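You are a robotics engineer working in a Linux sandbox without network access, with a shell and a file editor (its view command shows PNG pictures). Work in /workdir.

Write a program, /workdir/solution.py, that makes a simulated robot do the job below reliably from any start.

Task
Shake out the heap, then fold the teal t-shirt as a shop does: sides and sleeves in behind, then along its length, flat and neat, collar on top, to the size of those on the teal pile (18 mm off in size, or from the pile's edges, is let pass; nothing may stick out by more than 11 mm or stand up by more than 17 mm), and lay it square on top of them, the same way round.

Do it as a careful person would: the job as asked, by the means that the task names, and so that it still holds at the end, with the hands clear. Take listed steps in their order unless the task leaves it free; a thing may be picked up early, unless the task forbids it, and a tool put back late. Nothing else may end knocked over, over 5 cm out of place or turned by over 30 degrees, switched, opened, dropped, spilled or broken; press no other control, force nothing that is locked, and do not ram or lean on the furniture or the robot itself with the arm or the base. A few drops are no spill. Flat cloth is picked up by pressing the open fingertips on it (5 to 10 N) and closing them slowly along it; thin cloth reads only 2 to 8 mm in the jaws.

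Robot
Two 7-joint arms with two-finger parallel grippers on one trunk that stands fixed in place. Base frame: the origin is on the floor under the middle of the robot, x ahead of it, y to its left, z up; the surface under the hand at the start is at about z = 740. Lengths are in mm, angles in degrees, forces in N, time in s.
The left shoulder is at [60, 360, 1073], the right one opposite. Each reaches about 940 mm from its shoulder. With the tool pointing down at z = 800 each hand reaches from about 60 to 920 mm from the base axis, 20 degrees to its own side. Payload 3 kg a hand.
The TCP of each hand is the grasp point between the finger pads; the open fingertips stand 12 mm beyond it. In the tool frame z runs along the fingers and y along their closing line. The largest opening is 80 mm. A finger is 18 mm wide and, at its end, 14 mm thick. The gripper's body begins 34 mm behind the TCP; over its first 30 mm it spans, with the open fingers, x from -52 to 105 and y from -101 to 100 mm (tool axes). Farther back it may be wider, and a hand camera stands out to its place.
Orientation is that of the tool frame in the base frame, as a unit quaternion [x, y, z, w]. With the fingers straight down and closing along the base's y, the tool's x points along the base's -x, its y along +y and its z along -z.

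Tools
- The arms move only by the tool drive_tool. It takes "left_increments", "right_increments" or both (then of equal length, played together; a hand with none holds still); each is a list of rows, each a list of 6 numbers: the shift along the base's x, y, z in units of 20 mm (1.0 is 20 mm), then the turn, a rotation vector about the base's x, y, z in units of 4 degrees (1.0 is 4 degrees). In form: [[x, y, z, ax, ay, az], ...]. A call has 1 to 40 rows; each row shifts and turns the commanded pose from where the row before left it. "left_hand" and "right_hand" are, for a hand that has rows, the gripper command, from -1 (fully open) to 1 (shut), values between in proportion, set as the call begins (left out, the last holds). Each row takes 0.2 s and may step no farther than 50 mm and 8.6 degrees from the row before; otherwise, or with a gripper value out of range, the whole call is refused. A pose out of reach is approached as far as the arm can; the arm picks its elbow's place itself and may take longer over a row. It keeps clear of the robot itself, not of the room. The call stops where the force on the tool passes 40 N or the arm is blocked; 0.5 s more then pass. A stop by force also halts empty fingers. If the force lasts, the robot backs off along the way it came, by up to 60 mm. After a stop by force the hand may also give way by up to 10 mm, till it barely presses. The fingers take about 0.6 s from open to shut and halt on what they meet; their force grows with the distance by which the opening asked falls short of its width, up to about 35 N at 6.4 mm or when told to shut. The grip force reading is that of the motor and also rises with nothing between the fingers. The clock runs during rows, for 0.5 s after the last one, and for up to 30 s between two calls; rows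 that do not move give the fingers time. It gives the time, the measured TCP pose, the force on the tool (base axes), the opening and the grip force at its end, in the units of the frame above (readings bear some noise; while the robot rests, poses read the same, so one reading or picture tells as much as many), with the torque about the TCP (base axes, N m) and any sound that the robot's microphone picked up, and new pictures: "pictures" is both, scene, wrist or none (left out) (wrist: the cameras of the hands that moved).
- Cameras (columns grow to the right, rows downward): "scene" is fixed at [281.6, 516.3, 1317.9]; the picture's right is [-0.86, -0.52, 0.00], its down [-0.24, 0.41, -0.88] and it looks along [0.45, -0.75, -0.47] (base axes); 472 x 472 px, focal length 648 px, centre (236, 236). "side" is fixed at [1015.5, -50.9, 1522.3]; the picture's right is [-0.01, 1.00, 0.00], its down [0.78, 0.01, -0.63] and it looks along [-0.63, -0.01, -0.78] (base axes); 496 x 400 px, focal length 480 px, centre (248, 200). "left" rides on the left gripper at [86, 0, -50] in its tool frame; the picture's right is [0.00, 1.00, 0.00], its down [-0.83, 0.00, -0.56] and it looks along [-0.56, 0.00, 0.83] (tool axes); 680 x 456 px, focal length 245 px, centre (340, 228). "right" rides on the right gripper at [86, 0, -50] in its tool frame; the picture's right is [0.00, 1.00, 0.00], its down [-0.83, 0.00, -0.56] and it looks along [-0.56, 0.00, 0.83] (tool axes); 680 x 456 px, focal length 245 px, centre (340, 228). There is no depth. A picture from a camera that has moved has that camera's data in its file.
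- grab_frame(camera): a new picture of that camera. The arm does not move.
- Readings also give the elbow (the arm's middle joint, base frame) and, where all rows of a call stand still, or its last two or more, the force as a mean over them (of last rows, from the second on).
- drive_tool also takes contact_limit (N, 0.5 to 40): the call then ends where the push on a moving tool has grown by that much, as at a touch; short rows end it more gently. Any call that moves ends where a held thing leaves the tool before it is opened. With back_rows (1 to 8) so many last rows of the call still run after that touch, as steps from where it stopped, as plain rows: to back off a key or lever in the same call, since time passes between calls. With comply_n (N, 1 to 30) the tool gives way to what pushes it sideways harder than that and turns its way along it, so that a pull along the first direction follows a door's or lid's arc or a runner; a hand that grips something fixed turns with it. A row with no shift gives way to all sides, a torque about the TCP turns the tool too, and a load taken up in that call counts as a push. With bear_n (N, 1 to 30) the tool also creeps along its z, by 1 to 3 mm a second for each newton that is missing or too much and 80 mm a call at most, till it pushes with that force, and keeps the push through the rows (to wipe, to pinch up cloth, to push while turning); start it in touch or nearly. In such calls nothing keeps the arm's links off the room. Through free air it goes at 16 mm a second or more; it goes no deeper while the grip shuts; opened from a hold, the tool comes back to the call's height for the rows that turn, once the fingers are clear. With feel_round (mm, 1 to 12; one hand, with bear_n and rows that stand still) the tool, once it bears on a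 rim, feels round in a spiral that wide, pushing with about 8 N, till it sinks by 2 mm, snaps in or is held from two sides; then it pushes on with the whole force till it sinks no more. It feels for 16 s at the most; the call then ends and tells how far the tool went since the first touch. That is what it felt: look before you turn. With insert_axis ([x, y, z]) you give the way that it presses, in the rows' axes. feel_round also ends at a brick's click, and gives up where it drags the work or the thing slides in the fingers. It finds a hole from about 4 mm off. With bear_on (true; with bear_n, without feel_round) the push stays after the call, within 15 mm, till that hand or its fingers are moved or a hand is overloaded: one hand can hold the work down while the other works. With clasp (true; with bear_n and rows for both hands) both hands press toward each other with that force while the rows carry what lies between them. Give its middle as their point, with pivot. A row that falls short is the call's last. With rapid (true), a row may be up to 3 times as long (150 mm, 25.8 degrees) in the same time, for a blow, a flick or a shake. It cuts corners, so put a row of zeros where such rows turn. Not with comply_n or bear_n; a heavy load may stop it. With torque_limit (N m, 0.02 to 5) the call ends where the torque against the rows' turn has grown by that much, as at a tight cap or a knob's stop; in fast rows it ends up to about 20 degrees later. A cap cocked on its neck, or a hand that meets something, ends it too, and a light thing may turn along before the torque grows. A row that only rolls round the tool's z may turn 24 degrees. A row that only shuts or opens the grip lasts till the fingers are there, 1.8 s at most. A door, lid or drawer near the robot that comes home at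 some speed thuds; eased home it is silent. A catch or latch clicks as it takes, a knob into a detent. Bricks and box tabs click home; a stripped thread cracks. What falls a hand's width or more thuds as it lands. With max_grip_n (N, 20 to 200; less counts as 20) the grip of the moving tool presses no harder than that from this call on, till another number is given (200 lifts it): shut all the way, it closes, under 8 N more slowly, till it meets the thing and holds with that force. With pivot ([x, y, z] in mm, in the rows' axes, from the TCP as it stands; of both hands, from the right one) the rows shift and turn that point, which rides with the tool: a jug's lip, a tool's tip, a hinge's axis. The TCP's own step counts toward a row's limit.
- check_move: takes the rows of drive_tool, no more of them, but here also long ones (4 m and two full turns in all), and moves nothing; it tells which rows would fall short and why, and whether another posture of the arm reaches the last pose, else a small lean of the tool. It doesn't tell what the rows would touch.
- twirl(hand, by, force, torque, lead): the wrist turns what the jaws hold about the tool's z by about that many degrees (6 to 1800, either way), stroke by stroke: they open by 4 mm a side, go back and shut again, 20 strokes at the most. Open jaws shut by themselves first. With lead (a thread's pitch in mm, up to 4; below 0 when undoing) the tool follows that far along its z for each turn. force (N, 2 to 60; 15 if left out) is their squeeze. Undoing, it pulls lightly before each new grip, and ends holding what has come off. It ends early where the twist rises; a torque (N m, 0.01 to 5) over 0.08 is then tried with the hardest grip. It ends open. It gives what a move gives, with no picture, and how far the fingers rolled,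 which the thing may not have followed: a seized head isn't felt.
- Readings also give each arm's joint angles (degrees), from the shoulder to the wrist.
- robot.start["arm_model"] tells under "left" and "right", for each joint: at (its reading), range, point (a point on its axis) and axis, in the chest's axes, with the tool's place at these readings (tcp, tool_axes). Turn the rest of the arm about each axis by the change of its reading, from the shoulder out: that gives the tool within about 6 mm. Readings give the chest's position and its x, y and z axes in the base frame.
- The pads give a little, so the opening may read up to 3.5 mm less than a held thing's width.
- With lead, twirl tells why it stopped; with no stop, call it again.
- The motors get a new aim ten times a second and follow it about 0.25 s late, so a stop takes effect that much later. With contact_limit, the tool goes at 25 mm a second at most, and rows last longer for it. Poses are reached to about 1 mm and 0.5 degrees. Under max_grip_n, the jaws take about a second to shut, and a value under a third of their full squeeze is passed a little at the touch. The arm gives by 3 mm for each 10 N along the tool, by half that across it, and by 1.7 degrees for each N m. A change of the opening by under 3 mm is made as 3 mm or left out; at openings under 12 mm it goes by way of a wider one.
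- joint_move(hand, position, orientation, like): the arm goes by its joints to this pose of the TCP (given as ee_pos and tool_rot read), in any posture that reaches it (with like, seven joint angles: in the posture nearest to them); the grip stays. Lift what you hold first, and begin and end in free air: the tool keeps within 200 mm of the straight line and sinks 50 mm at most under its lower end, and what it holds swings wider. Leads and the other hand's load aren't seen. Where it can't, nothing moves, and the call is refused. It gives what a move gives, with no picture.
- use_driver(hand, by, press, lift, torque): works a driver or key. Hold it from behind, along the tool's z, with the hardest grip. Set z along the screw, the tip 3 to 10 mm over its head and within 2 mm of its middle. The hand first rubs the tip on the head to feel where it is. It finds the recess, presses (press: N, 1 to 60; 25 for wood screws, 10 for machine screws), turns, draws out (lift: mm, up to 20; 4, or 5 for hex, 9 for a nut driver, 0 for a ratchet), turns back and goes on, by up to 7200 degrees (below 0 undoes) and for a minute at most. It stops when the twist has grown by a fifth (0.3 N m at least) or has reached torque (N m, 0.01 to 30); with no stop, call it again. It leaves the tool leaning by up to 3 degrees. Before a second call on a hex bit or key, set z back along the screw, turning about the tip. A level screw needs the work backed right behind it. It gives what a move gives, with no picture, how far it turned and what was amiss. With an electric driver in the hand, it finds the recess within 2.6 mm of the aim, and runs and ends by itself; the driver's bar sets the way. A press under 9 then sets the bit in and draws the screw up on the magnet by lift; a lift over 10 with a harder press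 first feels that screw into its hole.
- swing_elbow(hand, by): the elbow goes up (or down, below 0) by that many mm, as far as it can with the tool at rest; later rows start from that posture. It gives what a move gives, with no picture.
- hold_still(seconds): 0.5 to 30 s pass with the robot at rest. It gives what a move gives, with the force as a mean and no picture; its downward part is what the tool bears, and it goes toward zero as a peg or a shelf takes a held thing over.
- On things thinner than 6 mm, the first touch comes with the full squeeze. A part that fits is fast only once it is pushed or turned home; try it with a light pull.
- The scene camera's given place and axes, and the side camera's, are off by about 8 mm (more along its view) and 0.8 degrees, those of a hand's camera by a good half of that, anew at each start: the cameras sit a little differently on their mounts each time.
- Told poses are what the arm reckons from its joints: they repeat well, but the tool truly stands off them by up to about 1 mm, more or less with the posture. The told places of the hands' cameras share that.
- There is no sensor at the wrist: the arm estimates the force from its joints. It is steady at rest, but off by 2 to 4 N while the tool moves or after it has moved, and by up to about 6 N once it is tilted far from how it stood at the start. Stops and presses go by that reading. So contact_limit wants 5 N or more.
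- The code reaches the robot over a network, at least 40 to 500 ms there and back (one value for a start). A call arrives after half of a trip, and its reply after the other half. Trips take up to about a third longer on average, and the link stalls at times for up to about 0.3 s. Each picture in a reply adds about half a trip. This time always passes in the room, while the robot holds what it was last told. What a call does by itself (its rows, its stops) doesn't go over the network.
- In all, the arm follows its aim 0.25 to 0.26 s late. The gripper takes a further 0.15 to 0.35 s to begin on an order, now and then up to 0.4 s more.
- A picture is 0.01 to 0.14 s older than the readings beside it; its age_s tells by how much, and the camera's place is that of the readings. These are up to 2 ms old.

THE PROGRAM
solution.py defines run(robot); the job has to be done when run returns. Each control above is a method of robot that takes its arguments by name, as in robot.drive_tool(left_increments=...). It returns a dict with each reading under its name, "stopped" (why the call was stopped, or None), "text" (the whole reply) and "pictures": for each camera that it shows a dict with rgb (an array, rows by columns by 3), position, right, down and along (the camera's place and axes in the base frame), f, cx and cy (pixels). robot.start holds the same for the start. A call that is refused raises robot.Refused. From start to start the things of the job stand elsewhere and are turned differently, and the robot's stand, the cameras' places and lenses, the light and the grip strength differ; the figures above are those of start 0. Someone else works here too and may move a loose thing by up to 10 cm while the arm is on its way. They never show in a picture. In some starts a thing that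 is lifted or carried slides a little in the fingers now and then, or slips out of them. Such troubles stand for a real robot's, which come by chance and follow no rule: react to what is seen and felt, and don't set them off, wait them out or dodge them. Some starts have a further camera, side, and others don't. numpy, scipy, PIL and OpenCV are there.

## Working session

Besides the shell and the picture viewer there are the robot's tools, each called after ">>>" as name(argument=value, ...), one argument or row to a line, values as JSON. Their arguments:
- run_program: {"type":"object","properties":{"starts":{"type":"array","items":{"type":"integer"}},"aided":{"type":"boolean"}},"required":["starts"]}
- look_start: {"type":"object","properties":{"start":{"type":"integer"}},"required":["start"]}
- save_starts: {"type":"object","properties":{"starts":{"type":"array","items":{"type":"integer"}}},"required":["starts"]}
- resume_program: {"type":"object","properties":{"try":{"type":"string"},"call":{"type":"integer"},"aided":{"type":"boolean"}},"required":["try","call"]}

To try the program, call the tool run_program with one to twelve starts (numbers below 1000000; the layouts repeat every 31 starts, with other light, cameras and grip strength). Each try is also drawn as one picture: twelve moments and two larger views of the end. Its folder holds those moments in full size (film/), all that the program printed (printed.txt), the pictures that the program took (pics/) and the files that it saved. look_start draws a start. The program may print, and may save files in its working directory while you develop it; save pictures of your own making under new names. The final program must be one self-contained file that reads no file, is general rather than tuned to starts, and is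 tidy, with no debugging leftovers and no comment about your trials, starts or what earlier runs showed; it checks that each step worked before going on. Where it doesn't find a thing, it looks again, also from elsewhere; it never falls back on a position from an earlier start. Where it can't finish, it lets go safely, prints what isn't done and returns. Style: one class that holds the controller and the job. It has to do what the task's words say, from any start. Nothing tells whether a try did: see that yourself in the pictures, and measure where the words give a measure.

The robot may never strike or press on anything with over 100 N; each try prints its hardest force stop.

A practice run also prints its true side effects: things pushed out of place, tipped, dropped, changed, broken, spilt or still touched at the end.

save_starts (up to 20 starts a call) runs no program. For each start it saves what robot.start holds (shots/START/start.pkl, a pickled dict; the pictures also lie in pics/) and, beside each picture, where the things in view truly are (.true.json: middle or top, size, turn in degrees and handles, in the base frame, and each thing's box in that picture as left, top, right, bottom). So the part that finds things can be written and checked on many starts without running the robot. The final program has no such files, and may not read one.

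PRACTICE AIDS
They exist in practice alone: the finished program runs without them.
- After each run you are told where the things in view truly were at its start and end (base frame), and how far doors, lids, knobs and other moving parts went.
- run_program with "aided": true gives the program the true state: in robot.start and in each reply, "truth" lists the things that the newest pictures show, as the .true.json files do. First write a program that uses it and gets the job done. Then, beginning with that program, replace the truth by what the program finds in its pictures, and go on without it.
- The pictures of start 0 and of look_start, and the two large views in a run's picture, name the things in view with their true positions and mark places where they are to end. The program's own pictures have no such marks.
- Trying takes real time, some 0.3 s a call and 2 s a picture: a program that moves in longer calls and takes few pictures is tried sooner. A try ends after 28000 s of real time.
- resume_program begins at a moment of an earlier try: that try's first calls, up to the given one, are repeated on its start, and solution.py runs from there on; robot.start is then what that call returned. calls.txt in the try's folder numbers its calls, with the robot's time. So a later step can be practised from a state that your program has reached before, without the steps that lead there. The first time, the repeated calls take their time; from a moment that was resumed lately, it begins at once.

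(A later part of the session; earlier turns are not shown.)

>>> run_program(
  starts=[62,71,74,96,103,110,125,139,142,6,19,11],
  aided=true,
)

```text
start 62: the program ran to its end; ended at 325 s after 134 calls; force stops 0; side effects: none; picture: runs/042_start62/film.png
truly, at the start (base frame, mm): teal t-shirt middle [666.0, 7.0, 770.0], its own corners (two of the hem, then the upper outer ends) [[593.0, 39.0, 742.0], [651.0, -20.0, 745.0], [642.0, -76.0, 741.0], [625.0, 103.0, 741.0]], the middle of its top edge [761.0, -32.0, 749.0], 18% lying open; folded teal t-shirt middle [653.0, -269.0, 771.0], turned -82.0 degrees; folded teal t-shirt middle [664.0, -259.0, 750.0], turned -85.0 degrees
truly, at the end (base frame, mm): teal t-shirt middle [638.0, -273.0, 794.0], its own corners (two of the hem, then the upper outer ends) [[761.0, -224.0, 789.0], [751.0, -330.0, 783.0], [663.0, -225.0, 800.0], [663.0, -281.0, 792.0]], the middle of its top edge [751.0, -263.0, 800.0], 26% lying open; folded teal t-shirt middle [653.0, -269.0, 771.0], turned -82.0 degrees; folded teal t-shirt middle [664.0, -259.0, 750.0], turned -85.0 degrees
Setback: forced.

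start 71: the program ran to its end; ended at 307 s after 136 calls; force stops 1, the hardest at 40 N; side effects: none; picture: runs/042_start71/film.png
truly, at the start (base frame, mm): teal t-shirt middle [670.0, 53.0, 770.0], its own corners (two of the hem, then the upper outer ends) [[591.0, 41.0, 742.0], [671.0, 22.0, 745.0], [693.0, -30.0, 741.0], [584.0, 113.0, 741.0]], the middle of its top edge [771.0, 70.0, 749.0], 18% lying open; folded teal t-shirt middle [633.0, -215.0, 771.0], turned -91.0 degrees; folded teal t-shirt middle [642.0, -212.0, 750.0], turned -93.0 degrees
truly, at the end (base frame, mm): teal t-shirt middle [616.0, -215.0, 794.0], its own corners (two of the hem, then the upper outer ends) [[748.0, -194.0, 786.0], [733.0, -235.0, 800.0], [647.0, -176.0, 797.0], [652.0, -221.0, 786.0]], the middle of its top edge [731.0, -225.0, 800.0], 26% lying open; folded teal t-shirt middle [633.0, -215.0, 771.0], turned -91.0 degrees; folded teal t-shirt middle [642.0, -212.0, 750.0], turned -93.0 degrees
Setback: forced.

start 74: the program ran to its end; ended at 573 s after 226 calls; force stops 0; side effects: none; picture: runs/042_start74/film.png
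truly, at the start (base frame, mm): teal t-shirt middle [683.0, -41.0, 770.0], its own corners (two of the hem, then the upper outer ends) [[614.0, 1.0, 742.0], [663.0, -66.0, 745.0], [646.0, -120.0, 741.0], [655.0, 60.0, 741.0]], the middle of its top edge [770.0, -94.0, 749.0], 18% lying open; folded teal t-shirt middle [612.0, -330.0, 771.0], turned -83.0 degrees; folded teal t-shirt middle [624.0, -320.0, 750.0], turned -86.0 degrees
truly, at the end (base frame, mm): teal t-shirt middle [618.0, 352.0, 775.0], its own corners (two of the hem, then the upper outer ends) [[670.0, 295.0, 761.0], [680.0, 327.0, 761.0], [543.0, 259.0, 741.0], [696.0, 317.0, 741.0]], the middle of its top edge [616.0, 316.0, 747.0], 16% lying open; folded teal t-shirt middle [612.0, -330.0, 771.0], turned -83.0 degrees; folded teal t-shirt middle [624.0, -320.0, 750.0], turned -86.0 degrees
Setback: the hands did not hold a sleeve and the hem.
Setback: the hands did not hold a sleeve and the hem.
Setback: the hands did not hold a sleeve and the hem.
Setback: the hands did not hold a sleeve and the hem.
Setback: the hands did not hold a sleeve and the hem.
Setback: the hands did not hold a sleeve and the hem.
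Not done: the shirt does not lie folded on the pile.

start 96: the program ran to its end; ended at 548 s after 262 calls; force stops 1, the hardest at 40 N; side effects: none; picture: runs/042_start96/film.png
truly, at the start (base frame, mm): teal t-shirt middle [511.0, 6.0, 770.0], its own corners (two of the hem, then the upper outer ends) [[448.0, 56.0, 742.0], [489.0, -15.0, 745.0], [465.0, -67.0, 741.0], [496.0, 110.0, 741.0]], the middle of its top edge [592.0, -56.0, 749.0], 18% lying open; folded teal t-shirt middle [576.0, -276.0, 771.0], turned -83.0 degrees; folded teal t-shirt middle [588.0, -266.0, 750.0], turned -86.0 degrees
truly, at the end (base frame, mm): teal t-shirt middle [602.0, 299.0, 771.0], its own corners (two of the hem, then the upper outer ends) [[562.0, 352.0, 741.0], [614.0, 277.0, 743.0], [661.0, 304.0, 748.0], [579.0, 242.0, 742.0]], the middle of its top edge [606.0, 221.0, 751.0], 19% lying open; folded teal t-shirt middle [576.0, -276.0, 771.0], turned -83.0 degrees; folded teal t-shirt middle [588.0, -266.0, 750.0], turned -86.0 degrees
Setback: the cloth slipped out of a hand.
Setback: the hands did not hold a sleeve and the hem.
Setback: the hands did not hold a sleeve and the hem.
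Setback: the hands did not hold a sleeve and the hem.
Setback: the hands did not hold a sleeve and the hem.
Setback: the hands did not hold a sleeve and the hem.
Not done: the shirt does not lie folded on the pile.

start 103: the program ran to its end; ended at 482 s after 221 calls; force stops 1, the hardest at 40 N; side effects: none; picture: runs/042_start103/film.png
truly, at the start (base frame, mm): teal t-shirt middle [539.0, 95.0, 770.0], its own corners (two of the hem, then the upper outer ends) [[472.0, 140.0, 742.0], [518.0, 72.0, 745.0], [499.0, 18.0, 741.0], [516.0, 197.0, 741.0]], the middle of its top edge [624.0, 39.0, 749.0], 18% lying open; folded teal t-shirt middle [525.0, -174.0, 771.0], turned -87.0 degrees; folded teal t-shirt middle [535.0, -168.0, 750.0], turned -90.0 degrees
truly, at the end (base frame, mm): teal t-shirt middle [608.0, 331.0, 781.0], its own corners (two of the hem, then the upper outer ends) [[677.0, 281.0, 758.0], [633.0, 380.0, 780.0], [694.0, 270.0, 747.0], [533.0, 382.0, 741.0]], the middle of its top edge [585.0, 270.0, 741.0], 13% lying open; folded teal t-shirt middle [525.0, -174.0, 771.0], turned -87.0 degrees; folded teal t-shirt middle [535.0, -168.0, 750.0], turned -90.0 degrees
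Setback: the cloth slipped out of a hand.
Setback: the cloth lies out of reach.
Setback: the hands did not hold a sleeve and the hem.
Setback: the cloth lies out of reach.
Setback: the hands did not hold a sleeve and the hem.
Setback: the hands did not hold a sleeve and the hem.
Not done: the shirt does not lie folded on the pile.

start 110: the program ran to its end; ended at 570 s after 261 calls; force stops 0; side effects: none; picture: runs/042_start110/film.png
truly, at the start (base frame, mm): teal t-shirt middle [645.0, 54.0, 770.0], its own corners (two of the hem, then the upper outer ends) [[571.0, 85.0, 742.0], [630.0, 27.0, 745.0], [621.0, -29.0, 741.0], [604.0, 150.0, 741.0]], the middle of its top edge [740.0, 15.0, 749.0], 18% lying open; folded teal t-shirt middle [679.0, -209.0, 771.0], turned -93.0 degrees; folded teal t-shirt middle [689.0, -209.0, 750.0], turned -96.0 degrees
truly, at the end (base frame, mm): teal t-shirt middle [621.0, 334.0, 774.0], its own corners (two of the hem, then the upper outer ends) [[611.0, 252.0, 742.0], [593.0, 403.0, 749.0], [526.0, 342.0, 756.0], [673.0, 275.0, 755.0]], the middle of its top edge [541.0, 296.0, 750.0], 16% lying open; folded teal t-shirt middle [679.0, -209.0, 771.0], turned -93.0 degrees; folded teal t-shirt middle [689.0, -209.0, 750.0], turned -96.0 degrees
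Setback: the cloth slipped out of a hand.
Setback: the hands did not hold a sleeve and the hem.
Setback: the hands did not hold a sleeve and the hem.
Setback: the hands did not hold a sleeve and the hem.
Setback: the hands did not hold a sleeve and the hem.
Setback: the hands did not hold a sleeve and the hem.
Not done: the shirt does not lie folded on the pile.

start 125: the program ran to its end; ended at 647 s after 255 calls; force stops 2, the hardest at 42 N; side effects: none; picture: runs/042_start125/film.png
truly, at the start (base frame, mm): teal t-shirt middle [431.0, -31.0, 770.0], its own corners (two of the hem, then the upper outer ends) [[354.0, -8.0, 742.0], [419.0, -59.0, 745.0], [416.0, -116.0, 741.0], [379.0, 60.0, 741.0]], the middle of its top edge [529.0, -60.0, 749.0], 18% lying open; folded teal t-shirt middle [476.0, -321.0, 771.0], turned -90.0 degrees; folded teal t-shirt middle [485.0, -317.0, 750.0], turned -92.0 degrees
truly, at the end (base frame, mm): teal t-shirt middle [619.0, 268.0, 767.0], its own corners (two of the hem, then the upper outer ends) [[569.0, 240.0, 792.0], [582.0, 334.0, 786.0], [545.0, 304.0, 741.0], [700.0, 250.0, 750.0]], the middle of its top edge [559.0, 203.0, 754.0], 20% lying open; folded teal t-shirt middle [476.0, -321.0, 771.0], turned -90.0 degrees; folded teal t-shirt middle [485.0, -317.0, 750.0], turned -92.0 degrees
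Setback: forced.
Setback: the hands did not hold a sleeve and the hem.
Setback: a hand did not get to the cloth.
Setback: the hands did not hold a sleeve and the hem.
Setback: the hands did not hold a sleeve and the hem.
Setback: the hands did not hold a sleeve and the hem.
Not done: the shirt does not lie folded on the pile.

start 139: the program ran to its end; ended at 765 s after 322 calls; force stops 0; side effects: none; picture: runs/042_start139/film.png
truly, at the start (base frame, mm): teal t-shirt middle [546.0, -63.0, 770.0], its own corners (two of the hem, then the upper outer ends) [[474.0, -29.0, 742.0], [530.0, -89.0, 745.0], [519.0, -145.0, 741.0], [508.0, 35.0, 741.0]], the middle of its top edge [639.0, -105.0, 749.0], 17% lying open; folded teal t-shirt middle [582.0, -354.0, 771.0], turned -91.0 degrees; folded teal t-shirt middle [591.0, -352.0, 750.0], turned -94.0 degrees
truly, at the end (base frame, mm): teal t-shirt middle [566.0, -354.0, 793.0], its own corners (two of the hem, then the upper outer ends) [[694.0, -336.0, 786.0], [686.0, -392.0, 795.0], [626.0, -324.0, 794.0], [592.0, -351.0, 787.0]], the middle of its top edge [682.0, -359.0, 794.0], 26% lying open; folded teal t-shirt middle [583.0, -354.0, 771.0], turned -91.0 degrees; folded teal t-shirt middle [591.0, -352.0, 750.0], turned -94.0 degrees
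Setback: forced.
Setback: the hands did not hold a sleeve and the hem.
Setback: a pinch came up empty.
Setback: the shirt does not lie flat.
Setback: the first side did not fold in cleanly.

start 142: the program ran to its end; ended at 395 s after 179 calls; force stops 0; side effects: none; picture: runs/042_start142/film.png
truly, at the start (base frame, mm): teal t-shirt middle [594.0, 110.0, 770.0], its own corners (two of the hem, then the upper outer ends) [[518.0, 134.0, 742.0], [582.0, 82.0, 745.0], [579.0, 25.0, 741.0], [543.0, 201.0, 741.0]], the middle of its top edge [692.0, 81.0, 749.0], 18% lying open; folded teal t-shirt middle [572.0, -134.0, 771.0], turned -91.0 degrees; folded teal t-shirt middle [581.0, -132.0, 750.0], turned -93.0 degrees
truly, at the end (base frame, mm): teal t-shirt middle [555.0, 421.0, 762.0], its own corners (two of the hem, then the upper outer ends) [[505.0, 367.0, 779.0], [538.0, 323.0, 746.0], [593.0, 351.0, 741.0], [483.0, 463.0, 741.0]], the middle of its top edge [515.0, 432.0, 742.0], 23% lying open; folded teal t-shirt middle [572.0, -134.0, 771.0], turned -91.0 degrees; folded teal t-shirt middle [581.0, -132.0, 750.0], turned -93.0 degrees
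Setback: forced.
Setback: the cloth lies out of reach.
Setback: the cloth lies out of reach.
Setback: the cloth lies out of reach.
Setback: the cloth lies out of reach.
Setback: the cloth lies out of reach.
Not done: the shirt does not lie folded on the pile.

start 6: the program ran to its end; ended at 246 s after 113 calls; force stops 6, the hardest at 40 N; side effects: none; picture: runs/042_start6/film.png
truly, at the start (base frame, mm): teal t-shirt middle [644.0, -69.0, 770.0], its own corners (two of the hem, then the upper outer ends) [[572.0, -35.0, 742.0], [628.0, -95.0, 745.0], [617.0, -151.0, 741.0], [606.0, 29.0, 741.0]], the middle of its top edge [737.0, -112.0, 749.0], 18% lying open; folded teal t-shirt middle [586.0, -384.0, 771.0], turned -98.0 degrees; folded teal t-shirt middle [596.0, -388.0, 750.0], turned -101.0 degrees
truly, at the end (base frame, mm): teal t-shirt middle [570.0, -388.0, 793.0], its own corners (two of the hem, then the upper outer ends) [[714.0, -332.0, 792.0], [684.0, -489.0, 794.0], [614.0, -360.0, 793.0], [579.0, -405.0, 791.0]], the middle of its top edge [685.0, -402.0, 794.0], 28% lying open; folded teal t-shirt middle [581.0, -386.0, 771.0], turned -96.0 degrees; folded teal t-shirt middle [588.0, -389.0, 750.0], turned -99.0 degrees

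start 19: the program ran to its end; ended at 350 s after 134 calls; force stops 0; side effects: none; picture: runs/042_start19/film.png
truly, at the start (base frame, mm): teal t-shirt middle [673.0, -84.0, 770.0], its own corners (two of the hem, then the upper outer ends) [[597.0, -58.0, 742.0], [660.0, -112.0, 745.0], [655.0, -168.0, 741.0], [624.0, 9.0, 741.0]], the middle of its top edge [770.0, -115.0, 749.0], 18% lying open; folded teal t-shirt middle [592.0, -371.0, 771.0], turned -81.0 degrees; folded teal t-shirt middle [604.0, -359.0, 750.0], turned -84.0 degrees
truly, at the end (base frame, mm): teal t-shirt middle [572.0, -368.0, 794.0], its own corners (two of the hem, then the upper outer ends) [[703.0, -299.0, 791.0], [700.0, -405.0, 792.0], [607.0, -328.0, 799.0], [584.0, -360.0, 787.0]], the middle of its top edge [680.0, -343.0, 803.0], 27% lying open; folded teal t-shirt middle [593.0, -371.0, 771.0], turned -81.0 degrees; folded teal t-shirt middle [604.0, -359.0, 750.0], turned -84.0 degrees
Setback: the first side did not fold in cleanly.

start 11: the program ran to its end; ended at 225 s after 85 calls; force stops 1, the hardest at 40 N; side effects: none; picture: runs/042_start11/film.png
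truly, at the start (base frame, mm): teal t-shirt middle [660.0, 63.0, 770.0], its own corners (two of the hem, then the upper outer ends) [[579.0, 69.0, 742.0], [654.0, 33.0, 745.0], [664.0, -23.0, 741.0], [588.0, 141.0, 741.0]], the middle of its top edge [761.0, 58.0, 749.0], 18% lying open; folded teal t-shirt middle [680.0, -226.0, 771.0], turned -80.0 degrees; folded teal t-shirt middle [692.0, -214.0, 750.0], turned -83.0 degrees
truly, at the end (base frame, mm): teal t-shirt middle [671.0, -231.0, 793.0], its own corners (two of the hem, then the upper outer ends) [[800.0, -148.0, 789.0], [794.0, -287.0, 793.0], [701.0, -186.0, 795.0], [697.0, -259.0, 791.0]], the middle of its top edge [786.0, -217.0, 794.0], 28% lying open; folded teal t-shirt middle [680.0, -226.0, 771.0], turned -80.0 degrees; folded teal t-shirt middle [692.0, -214.0, 750.0], turned -83.0 degrees
```

```bash
cd /workdir; for s in 74 19 6 11 62 71; do echo == $s; grep 'PRINT\|^fit\|STACK\|TRUE\|widths\|CREPT' runs/042_start$s/log.txt | cut -c1-260; done
```

```text
== 74
fit diag 0.65 [810, 240, -155] False
fit diag 0.78 [563, 253, -31] False
PRINT Setback: the hands did not hold a sleeve and the hem.
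fit diag 0.49 [801, 380, -162] True
fit diag 0.49 [587, 388, -20] False
PRINT Setback: the hands did not hold a sleeve and the hem.
fit diag 0.49 [787, 351, -163] False
fit diag 0.52 [653, 322, -19] False
PRINT Setback: the hands did not hold a sleeve and the hem.
fit diag 0.57 [536, 346, -114] False
fit diag 0.77 [725, 348, -57] False
PRINT Setback: the hands did not hold a sleeve and the hem.
fit diag 0.78 [554, 325, -114] False
fit diag 0.78 [571, 275, -35] False
PRINT Setback: the hands did not hold a sleeve and the hem.
fit diag 0.74 [515, 270, -105] False
fit diag 0.66 [866, 347, -75] False
PRINT Setback: the hands did not hold a sleeve and the hem.
PRINT Not done: the shirt does not lie folded on the pile.
== 19
fit diag 1.0 [719, 293, -141] True
fit flat 0.72 [654, 354, 271] True
fit one 0.77 [520, 345, 271] True
PRINT Setback: the first side did not fold in cleanly.
fit diag 1.0 [709, 267, -141] False
fit flat 0.55 [667, 353, 268] False
fit flat 0.7 [666, 354, 268] True
fit one 0.88 [516, 348, 270] True
fit two 0.95 [517, 347, 270] True
   joints ([6, 27, 20, 143, -38, 14, 60], [269, 312, 1320]) ([-27, -16, 21, 142, 7, 52, -141], [64, -329, 1398]) 0 0 CREPT 0
   joints ([60, 20, -27, 147, 133, 33, -100], [181, 226, 1345]) ([13, 65, 39, 79, -46, 52, -116], [353, -238, 1150]) 225 78 CREPT 8.4
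   widths -97/104 -98/105 -94/108 -95/114 -96/114 -96/116 -96/114 -95/110 -91/91 length 247 max 214
STACK [-130, -98] [118, 116] print [[-56, 10]]
   TRUE corners [-124, 96] [-118, -96] [96, -78] [115, 76] hem [121, 58] [104, -47] neck [92, 17] top 38.0 pile [([593, -371], -81.0), ([604, -359], -84.0)]
== 6
fit diag 1.0 [720, 282, -142] True
fit flat 0.67 [678, 346, 269] True
fit one 1.0 [515, 344, 270] True
fit two 0.96 [516, 340, 270] True
   joints ([8, 27, 18, 142, -36, 14, 59], [268, 303, 1318]) ([-26, -16, 20, 143, 7, 52, -140], [63, -330, 1398]) 0 0 CREPT 0
   joints ([59, 21, -26, 146, 134, 34, -101], [183, 223, 1342]) ([16, 60, 32, 83, -38, 48, -118], [343, -231, 1171]) 225 78 CREPT 6.9
   widths -103/95 -104/95 -104/96 -105/98 -106/101 -107/104 -106/106 -104/106 -101/104 length 245 max 212
STACK [-123, -107] [122, 106] print [[-48, -2]]
   TRUE corners [-111, -106] [114, -92] [119, 93] [-116, 93] hem [125, 73] [118, -88] neck [107, -1] top 30.0 pile [([534, -384], -98.0), ([545, -388], -100.0)]
== 11
fit diag 1.0 [715, 364, -140] True
fit flat 0.67 [664, 415, 271] True
fit one 0.97 [518, 410, 270] True
fit two 0.99 [519, 405, 269] True
   joints ([-2, 25, 19, 147, -43, 12, 57], [266, 340, 1326]) ([-26, -15, 20, 142, 7, 52, -140], [65, -331, 1398]) 0 0 CREPT 0
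   joints ([36, 25, -18, 160, -26, -33, 43], [241, 261, 1326]) ([27, 67, 28, 65, -32, 54, -120], [326, -178, 1128]) 225 100 CREPT 8.3
   widths -99/92 -101/96 -102/96 -104/98 -105/100 -107/103 -108/105 -107/103 -106/98 length 247 max 212
STACK [-121, -108] [126, 105] print [[-49, -1]]
   TRUE corners [-115, 90] [-118, -100] [93, -104] [126, 85] hem [131, 60] [105, -76] neck [107, -6] top 32.0 pile [([680, -226], -80.0), ([692, -214], -83.0)]
== 62
fit diag 1.0 [782, 299, -143] True
fit flat 0.63 [672, 373, 269] True
fit one 0.98 [566, 360, 270] True
PRINT Setback: forced.
fit diag 1.0 [759, 314, -136] False
fit flat 0.57 [678, 381, 268] False
fit flat 0.63 [685, 377, 268] True
fit one 0.93 [564, 360, 270] True
fit two 0.95 [559, 354, 271] True
   joints ([6, 30, 18, 137, -31, 17, 52], [280, 311, 1309]) ([-26, -15, 21, 142, 7, 52, -140], [65, -330, 1398]) 0 0 CREPT 0
   joints ([-22, 43, 32, 149, -31, -33, 22], [324, 419, 1255]) ([22, 67, 28, 66, -32, 54, -127], [340, -202, 1131]) 225 78 CREPT 8.8
   widths -100/95 -99/94 -98/95 -100/96 -101/100 -104/103 -107/103 -103/102 -97/89 length 240 max 211
STACK [-124, -107] [116, 105] print [[-48, 1]]
   TRUE corners [-113, 99] [-120, -100] [91, -95] [115, 81] hem [113, 34] [92, -71] neck [99, -4] top 34.0 pile [([653, -269], -82.0), ([664, -259], -85.0)]
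== 71
fit diag 1.0 [725, 365, -142] True
fit flat 0.7 [660, 423, 271] True
fit one 0.87 [520, 407, 270] True
PRINT Setback: forced.
fit diag 1.0 [708, 346, -142] False
fit flat 0.55 [668, 427, 270] False
fit flat 0.67 [670, 419, 269] True
fit one 0.85 [517, 405, 271] True
fit two 0.95 [519, 403, 270] True
   joints ([-3, 25, 20, 147, -43, 12, 57], [267, 342, 1325]) ([-26, -15, 21, 142, 7, 52, -140], [65, -330, 1398]) 0 0 CREPT 0
   joints ([36, 25, -18, 160, -27, -33, 44], [242, 260, 1325]) ([27, 66, 28, 67, -32, 54, -120], [326, -180, 1132]) 225 100 CREPT 12.9
   widths -100/88 -99/95 -96/97 -95/100 -96/101 -97/105 -96/106 -93/105 -88/98 length 240 max 206
STACK [-126, -100] [114, 107] print [[-48, -2]]
   TRUE corners [-113, 93] [-120, -102] [97, -87] [82, 107] hem [115, 26] [102, -15] neck [100, -6] top 34.0 pile [([633, -215], -91.0), ([642, -212], -93.0)]
```

```bash
cd /workdir; cat dev/snaps.py; python3 dev/snaps.py 042 all 6 300 400 74
```

```text
import sys,pickle,os; sys.path.insert(0,'/workdir/dev')
from t_fit import *
run,names,cols,size=sys.argv[1],sys.argv[2].split(','),int(sys.argv[3]),int(sys.argv[4])
half=float(sys.argv[5]) if len(sys.argv)>5 else 320
only=sys.argv[6].split(',') if len(sys.argv)>6 else None
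ims=[]
for d in sorted(glob.glob(f'/workdir/runs/{run}_*'),key=lambda d:int(d.split('start')[-1].split('_')[0])):
    st=d.split('start')[-1]
    if only and st not in only: continue
    for n in (names if names!=['all'] else [f.split('snap_')[-1][:-4] for f in sorted(glob.glob(d+'/snap_*.pkl'))]):
        fs=sorted(glob.glob(f'{d}/snap_{n}.pkl'))
        if not fs: ims.append(np.zeros((size,size,3),'u1'));continue
        cam,z,c,polys,pts=pickle.load(open(fs[-1],'rb'))
        v=TopView(cam,z,c,half,2*half/size)
        ims.append(show(v,[(p,col) for p,col in zip(polys,[(255,0,0),(255,255,0),(255,0,255),(0,0,255)]*3)],[(p,(255,0,255)) for p in pts],f'{st} {fs[-1].split("snap_")[-1][:-4]}',size))
sheet(ims,cols)
```

View /tmp/m.png

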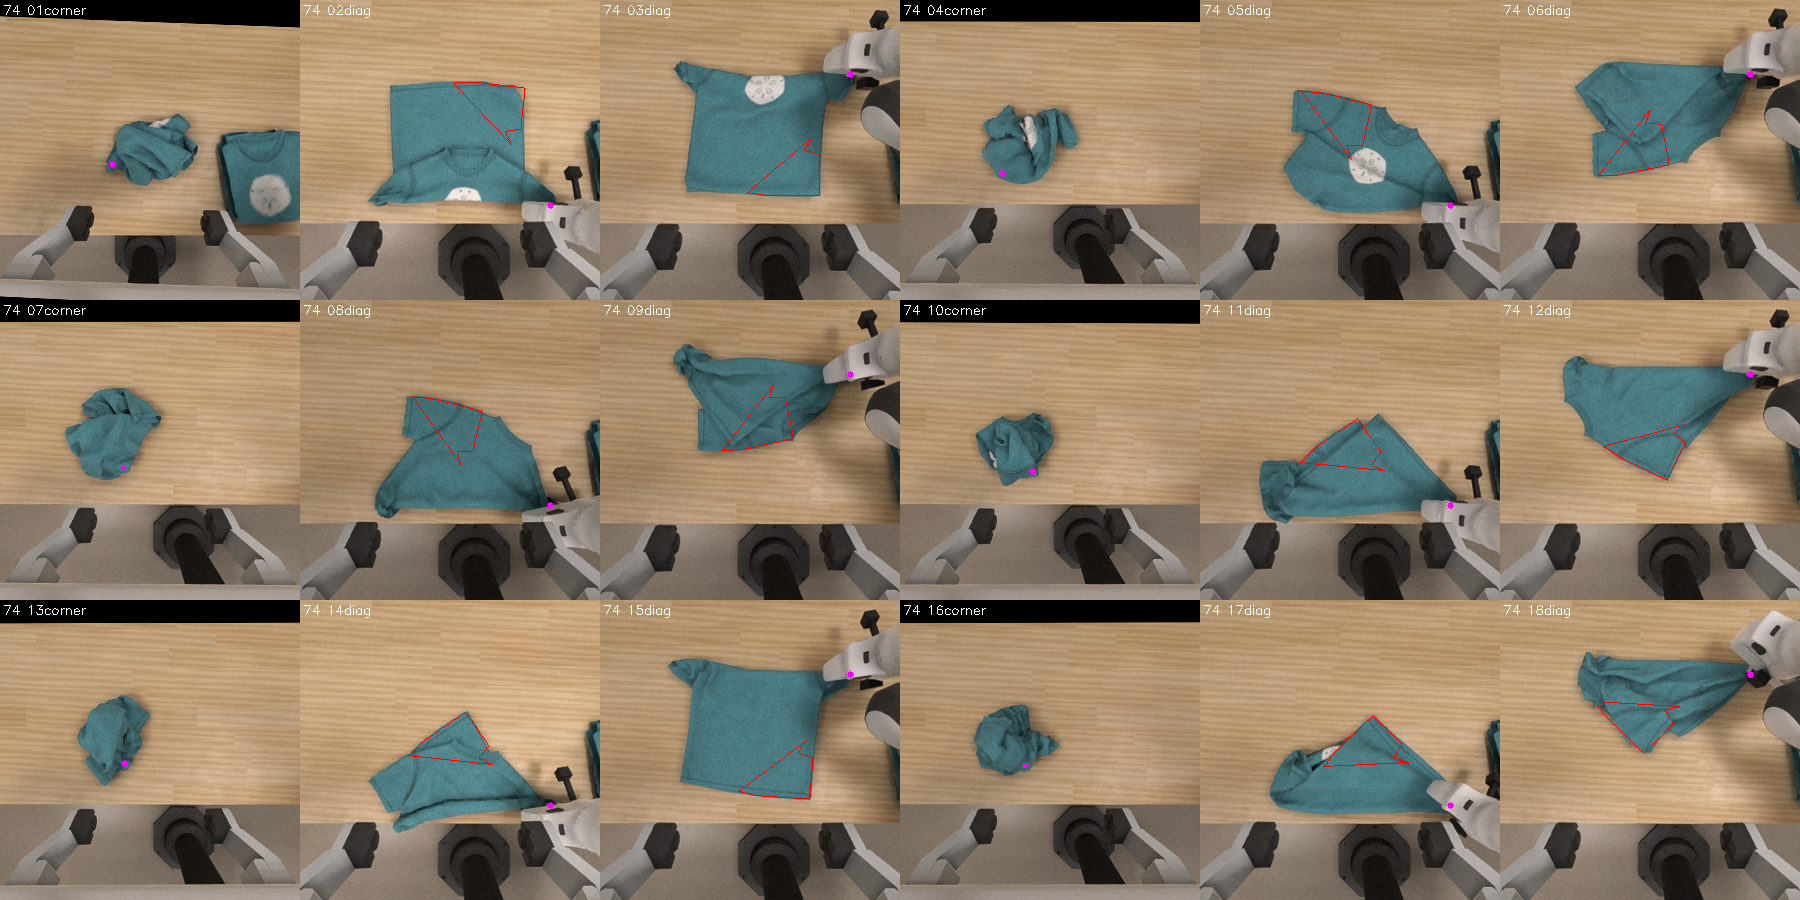

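```bash
cd /workdir; python3 dev/snaps.py 042 all 9 220 400 96,103,110; cp /tmp/m.png /tmp/m1.png; python3 dev/snaps.py 042 all 9 220 400 125,139,142; cp /tmp/m.png /tmp/m2.png
```

```text
(no output)
```

View /tmp/m1.png

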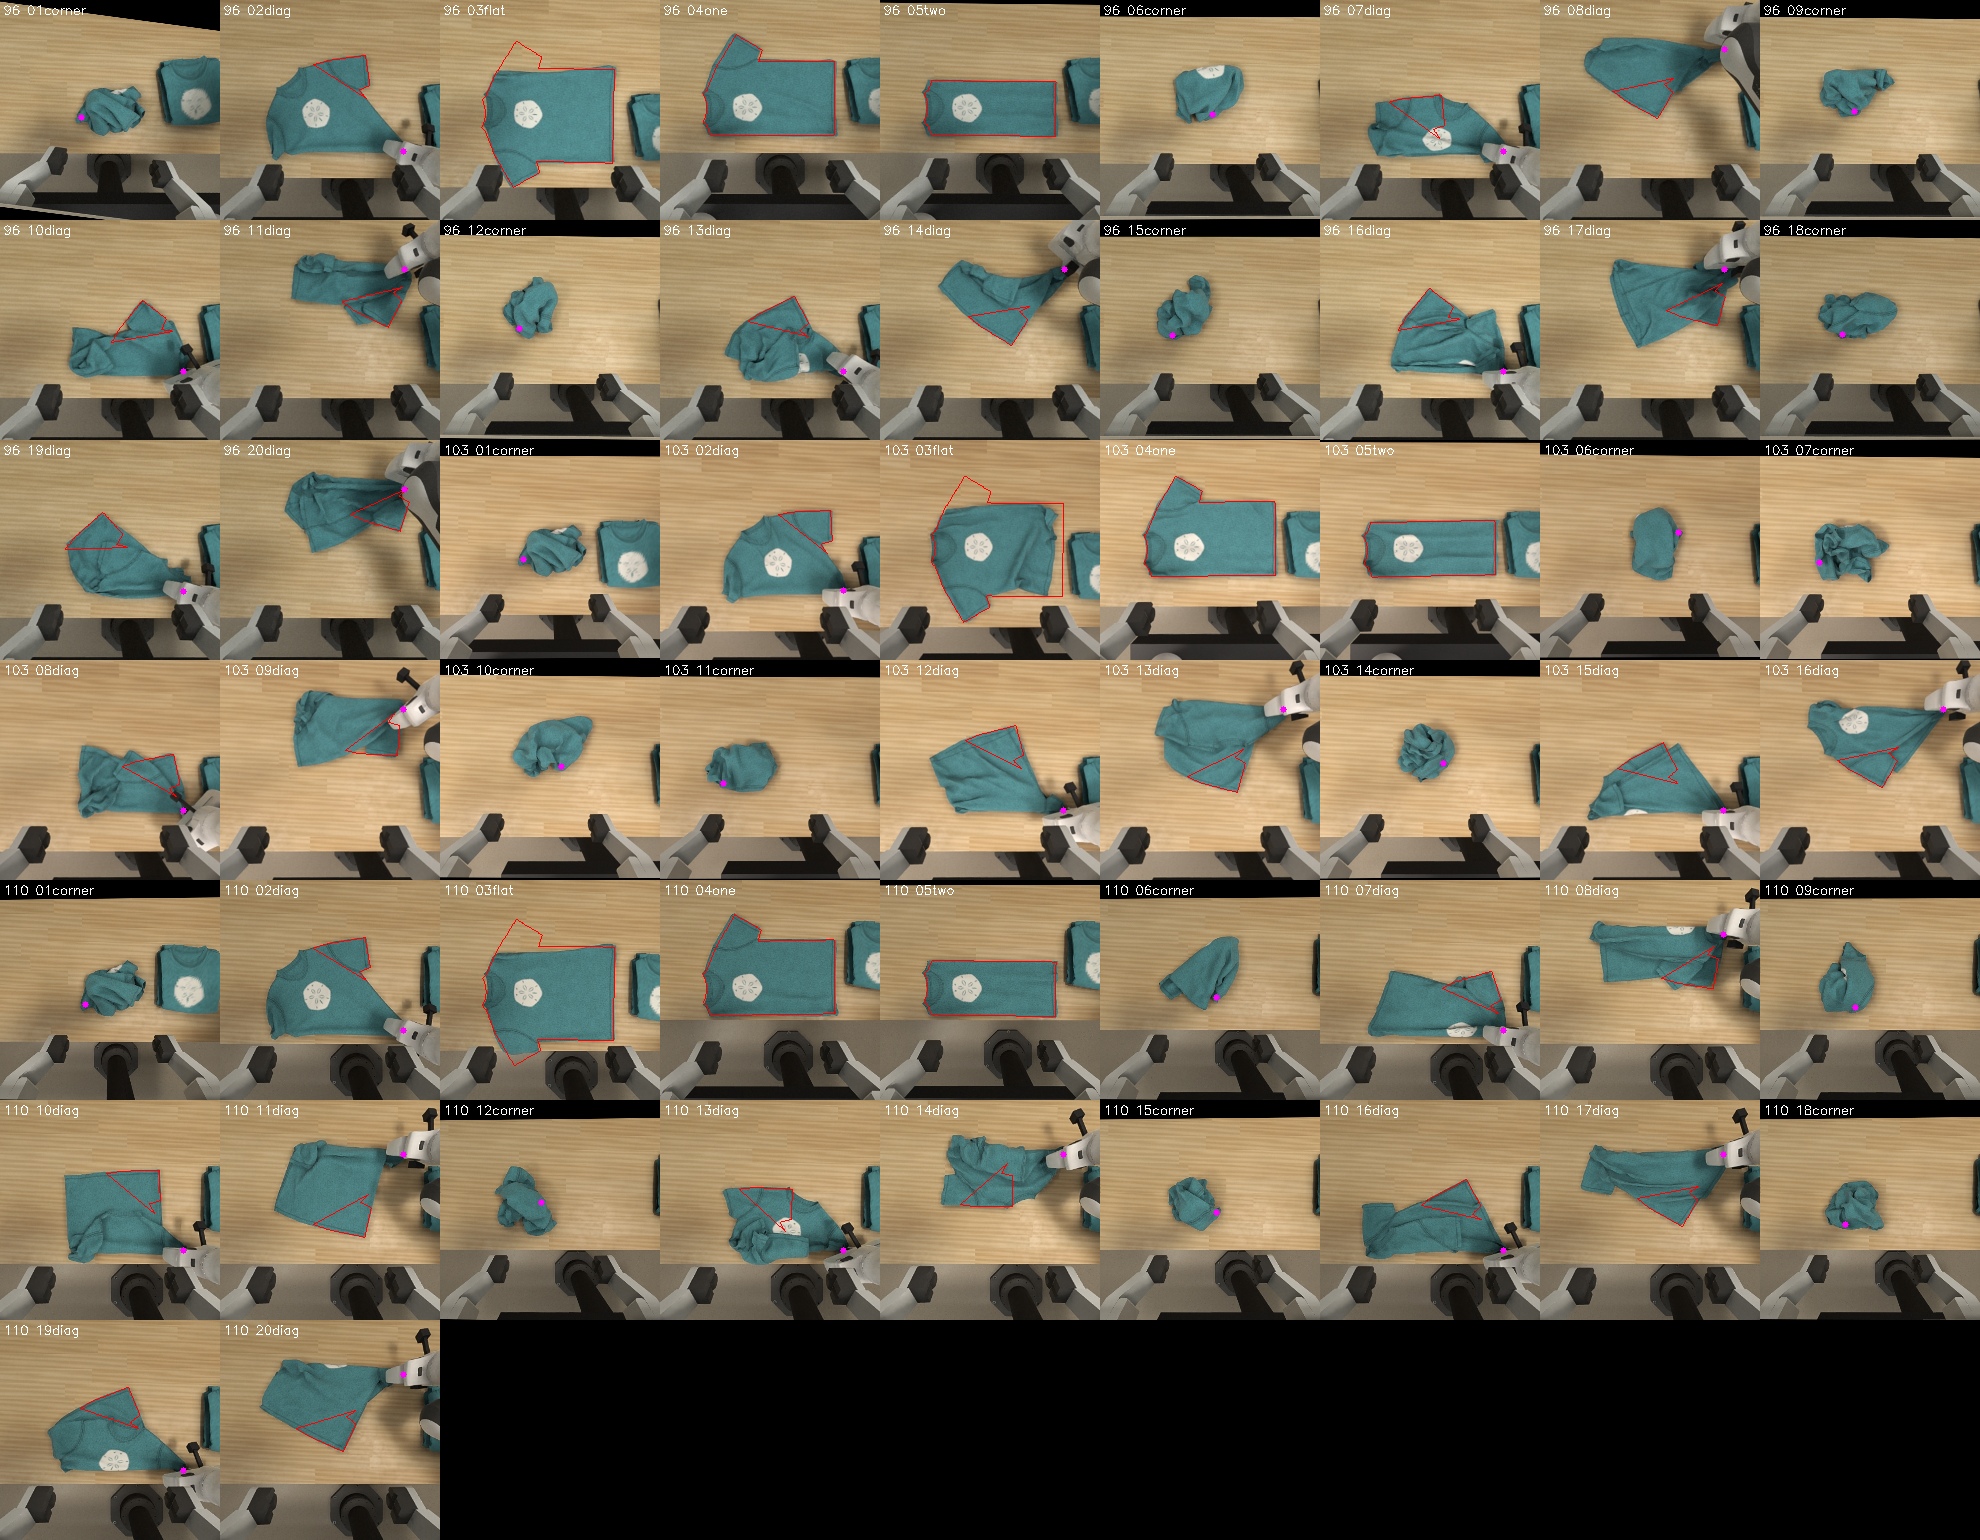

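View /tmp/m2.png

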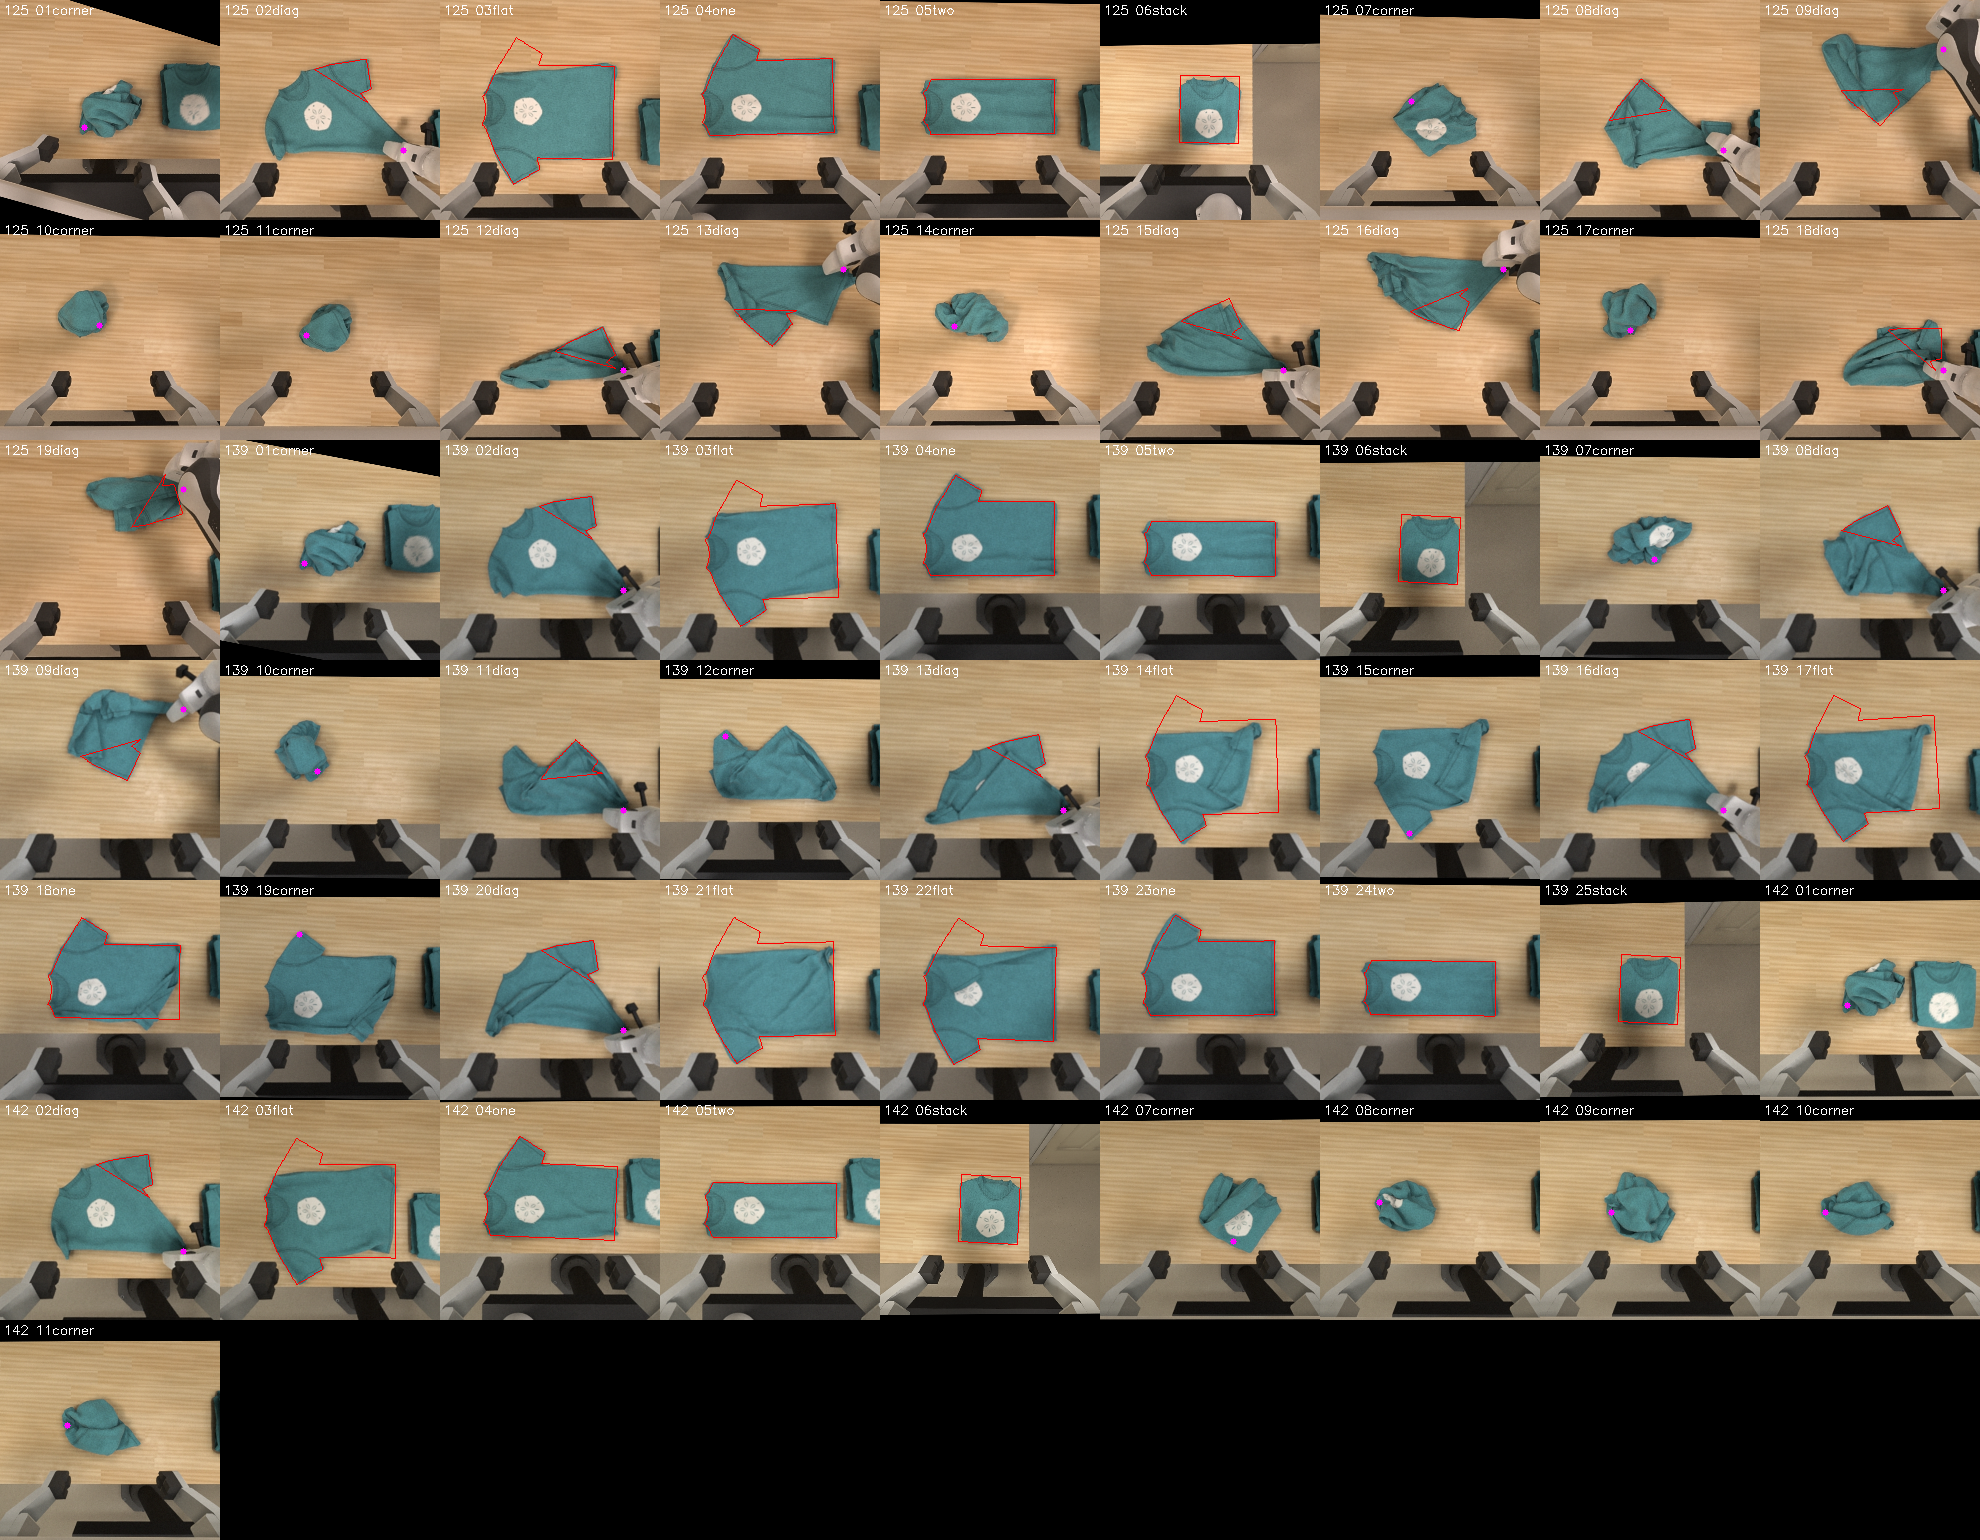

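```bash
cd /workdir; grep -A2 '^#[0-9]* lay_out' runs/042_start74/log.txt | cut -c1-230 | head -20; grep -A2 '^#[0-9]* lay_out' runs/042_start142/log.txt | cut -c1-230 | head -20; grep -B12 -m2 'out of reach\.' runs/042_start142/log.txt | cut -c1-200
```

```text
#33 lay_out/open_shirt r36 t=88.8 (5.6/52) r:[592, 350, 1222] F[0, -2, 0] w3.1
     ! right hand out of reach, approached as far as the arm can: row 23 (row 23: the arm would meet the other arm; short by 10.0 mm and 1.0 degrees)
#34 let_go/lay_out r1 t=90.3 (1.5/21) r:[592, 350, 1221] F[0, -2, 1] w70.3
--
#70 lay_out/open_shirt r36 t=182.4 (5.7/44) r:[590, 357, 1222] F[1, -1, 0] w3.5
     ! right hand out of reach, approached as far as the arm can: row 24 (row 24: the arm would meet the other arm; short by 46.0 mm and 3.0 degrees)
#71 let_go/lay_out r1 t=184.1 (1.7/20) r:[590, 357, 1221] F[0, -2, 0] w70.3
--
#107 lay_out/open_shirt r36 t=274.9 (5.6/38) r:[604, 329, 1224] F[1, 0, 0] w3.1
     ! right hand out of reach, approached as far as the arm can: row 23 (row 23: the arm would meet the other arm; short by 34.0 mm and 2.0 degrees)
#108 let_go/lay_out r1 t=276.7 (1.8/15) r:[604, 329, 1224] F[0, -1, 1] w69.3
--
#144 lay_out/open_shirt r36 t=373.4 (6.5/34) r:[588, 358, 1221] F[1, -1, -1] w3.5
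     ! right hand out of reach, approached as far as the arm can: row 24 (row 24: the arm would meet the other arm; short by 46.0 mm and 3.0 degrees)
#145 let_go/lay_out r1 t=375.0 (1.6/11) r:[588, 358, 1221] F[2, -1, 0] w70.3
--
#181 lay_out/open_shirt r36 t=467.1 (5.6/30) r:[602, 331, 1223] F[2, -1, -1] w3.1
     ! right hand out of reach, approached as far as the arm can: row 23 (row 23: the arm would meet the other arm; short by 31.0 mm and 2.0 degrees)
#182 let_go/lay_out r1 t=468.8 (1.7/12) r:[602, 331, 1223] F[1, -1, -1] w70.3
--
#95 lay_out/put_down r35 t=207.5 (4.6/53) r:[533, 249, 1231] F[0, 0, 0] w9.7
     ! right hand out of reach, approached as far as the arm can: row 20 (row 20: the arm would meet the other arm; short by 17.0 mm and 2.0 degrees)
#96 let_go/lay_out r1 t=208.9 (1.4/15) r:[533, 250, 1231] F[1, 0, 0] w70.2
--
#112 lay_out/put_down r31 t=245.8 (6.7/45) l:[555, 511, 768] F[0, -2, 8] w3.8
#113 let_go/lay_out r1 t=248.9 (3.1/26) l:[556, 509, 772] F[0, 1, 2] w69.7
#114 let_go/lay_out r3 t=250.2 (1.3/8) l:[554, 512, 884] F[1, 1, 1] w69.7
--
#128 lay_out/put_down r31 t=283.2 (6.8/36) l:[554, 512, 765] F[2, -1, 1] w1.9
#129 let_go/lay_out r1 t=284.6 (1.4/9) l:[553, 514, 764] F[2, 1, 2] w70.2
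#130 let_go/lay_out r3 t=285.9 (1.3/7) l:[553, 513, 884] F[1, -1, 1] w70.2
--
#144 lay_out/put_down r31 t=318.9 (6.7/43) l:[555, 512, 765] F[0, -1, 2] w4.1
#145 let_go/lay_out r1 t=320.5 (1.6/9) l:[554, 513, 763] F[1, 0, 1] w69.9
#146 let_go/lay_out r3 t=321.7 (1.2/6) l:[554, 513, 883] F[2, 0, 0] w69.9
--
#160 lay_out/put_down r31 t=354.7 (6.8/37) l:[555, 511, 765] F[-1, -2, 2] w4.9
#161 let_go/lay_out r1 t=356.1 (1.4/9) l:[554, 512, 764] F[0, -1, 2] w69.7
#162 let_go/lay_out r3 t=357.3 (1.2/6) l:[554, 512, 884] F[2, -2, -1] w69.9
--
#101 look/take_corner r4 t=218.0 (1.8/2) l:[478, 354, 1052] F[2, 0, 1] w79.9 r:[500, -400, 1021] F[2, -1, -1] w79.9
      C [395, 206, 751] [549, 90, 748] [687, 313, 751] [526, 392, 747] [192, 262]
      T [675, 295, 745] [624, 155, 742] [566, 258, 745] [600, 224, 756] n [625, 153, 752] 0.32 804.0 
#102 pinch/pinch r6 t=220.2 (2.2/2) l:[435, 265, 780] F[1, 0, 1] w44.0
#103 pinch/pinch r2 t=221.2 (1.0/3) l:[437, 265, 758] F[0, -1, 10] w43.7
#104 pinch/pinch r1 t=222.9 (1.7/10) l:[436, 265, 758] F[4, 0, 7] w4.1
#105 take_tail/shake_out r10 t=225.6 (2.7/18) l:[550, 112, 1315] F[0, -1, -1] w3.8
#106 shake/take_tail r4 t=227.5 (1.9/12) l:[550, 113, 1314] F[0, 0, -1] w3.8
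#107 take_tail/shake_out r18 t=231.7 (4.2/28) l:[556, 714, 800] F[0, 0, -2] w3.8
#108 look/take_tail r8 t=234.1 (2.4/16) r:[483, 253, 982] F[0, -1, 0] w79.9
      C [491, 674, 768] [501, 476, 744] [655, 505, 754] [585, 734, 776] [198, 156]
      T [501, 476, 744] [512, 496, 770] [557, 610, 760] [641, 549, 741] n [574, 524, 782] 0.21 822.0 
PRINT Setback: the cloth lies out of reach.
--
#117 look/take_corner r4 t=255.8 (1.8/2) l:[478, 352, 1051] F[2, -1, 1] w79.7 r:[500, -400, 1019] F[1, 0, -2] w79.9
      C [485, 483, 773] [524, 337, 770] [643, 389, 742] [584, 549, 751] [151, 129]
      T [533, 396, 741] [548, 341, 743] [533, 436, 767] [626, 416, 741] n [604, 358, 761] 0.17 825.0 
#118 pinch/pinch r7 t=258.0 (2.2/6) l:[579, 535, 779] F[0, 0, 1] w43.7
#119 pinch/pinch r2 t=259.0 (1.0/7) l:[581, 535, 764] F[-3, -1, 21] w43.7
#120 pinch/pinch r1 t=260.2 (1.2/10) l:[580, 534, 765] F[1, -3, 6] w1.9
#121 take_tail/shake_out r12 t=263.2 (3.0/18) l:[550, 114, 1313] F[1, 0, 0] w1.9
#122 shake/take_tail r4 t=265.1 (1.9/10) l:[549, 114, 1315] F[0, -1, 0] w1.9
#123 take_tail/shake_out r18 t=269.3 (4.2/21) l:[555, 714, 799] F[2, 0, 0] w1.9
#124 look/take_tail r8 t=271.6 (2.3/11) r:[482, 253, 981] F[0, 0, 1] w79.9
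      C [438, 513, 754] [534, 379, 750] [682, 551, 746] [570, 726, 788] [164, 226]
      T [496, 487, 748] [478, 441, 759] [584, 469, 760] [580, 597, 741] n [594, 542, 741] 0.28 819.0 
PRINT Setback: the cloth lies out of reach.
```

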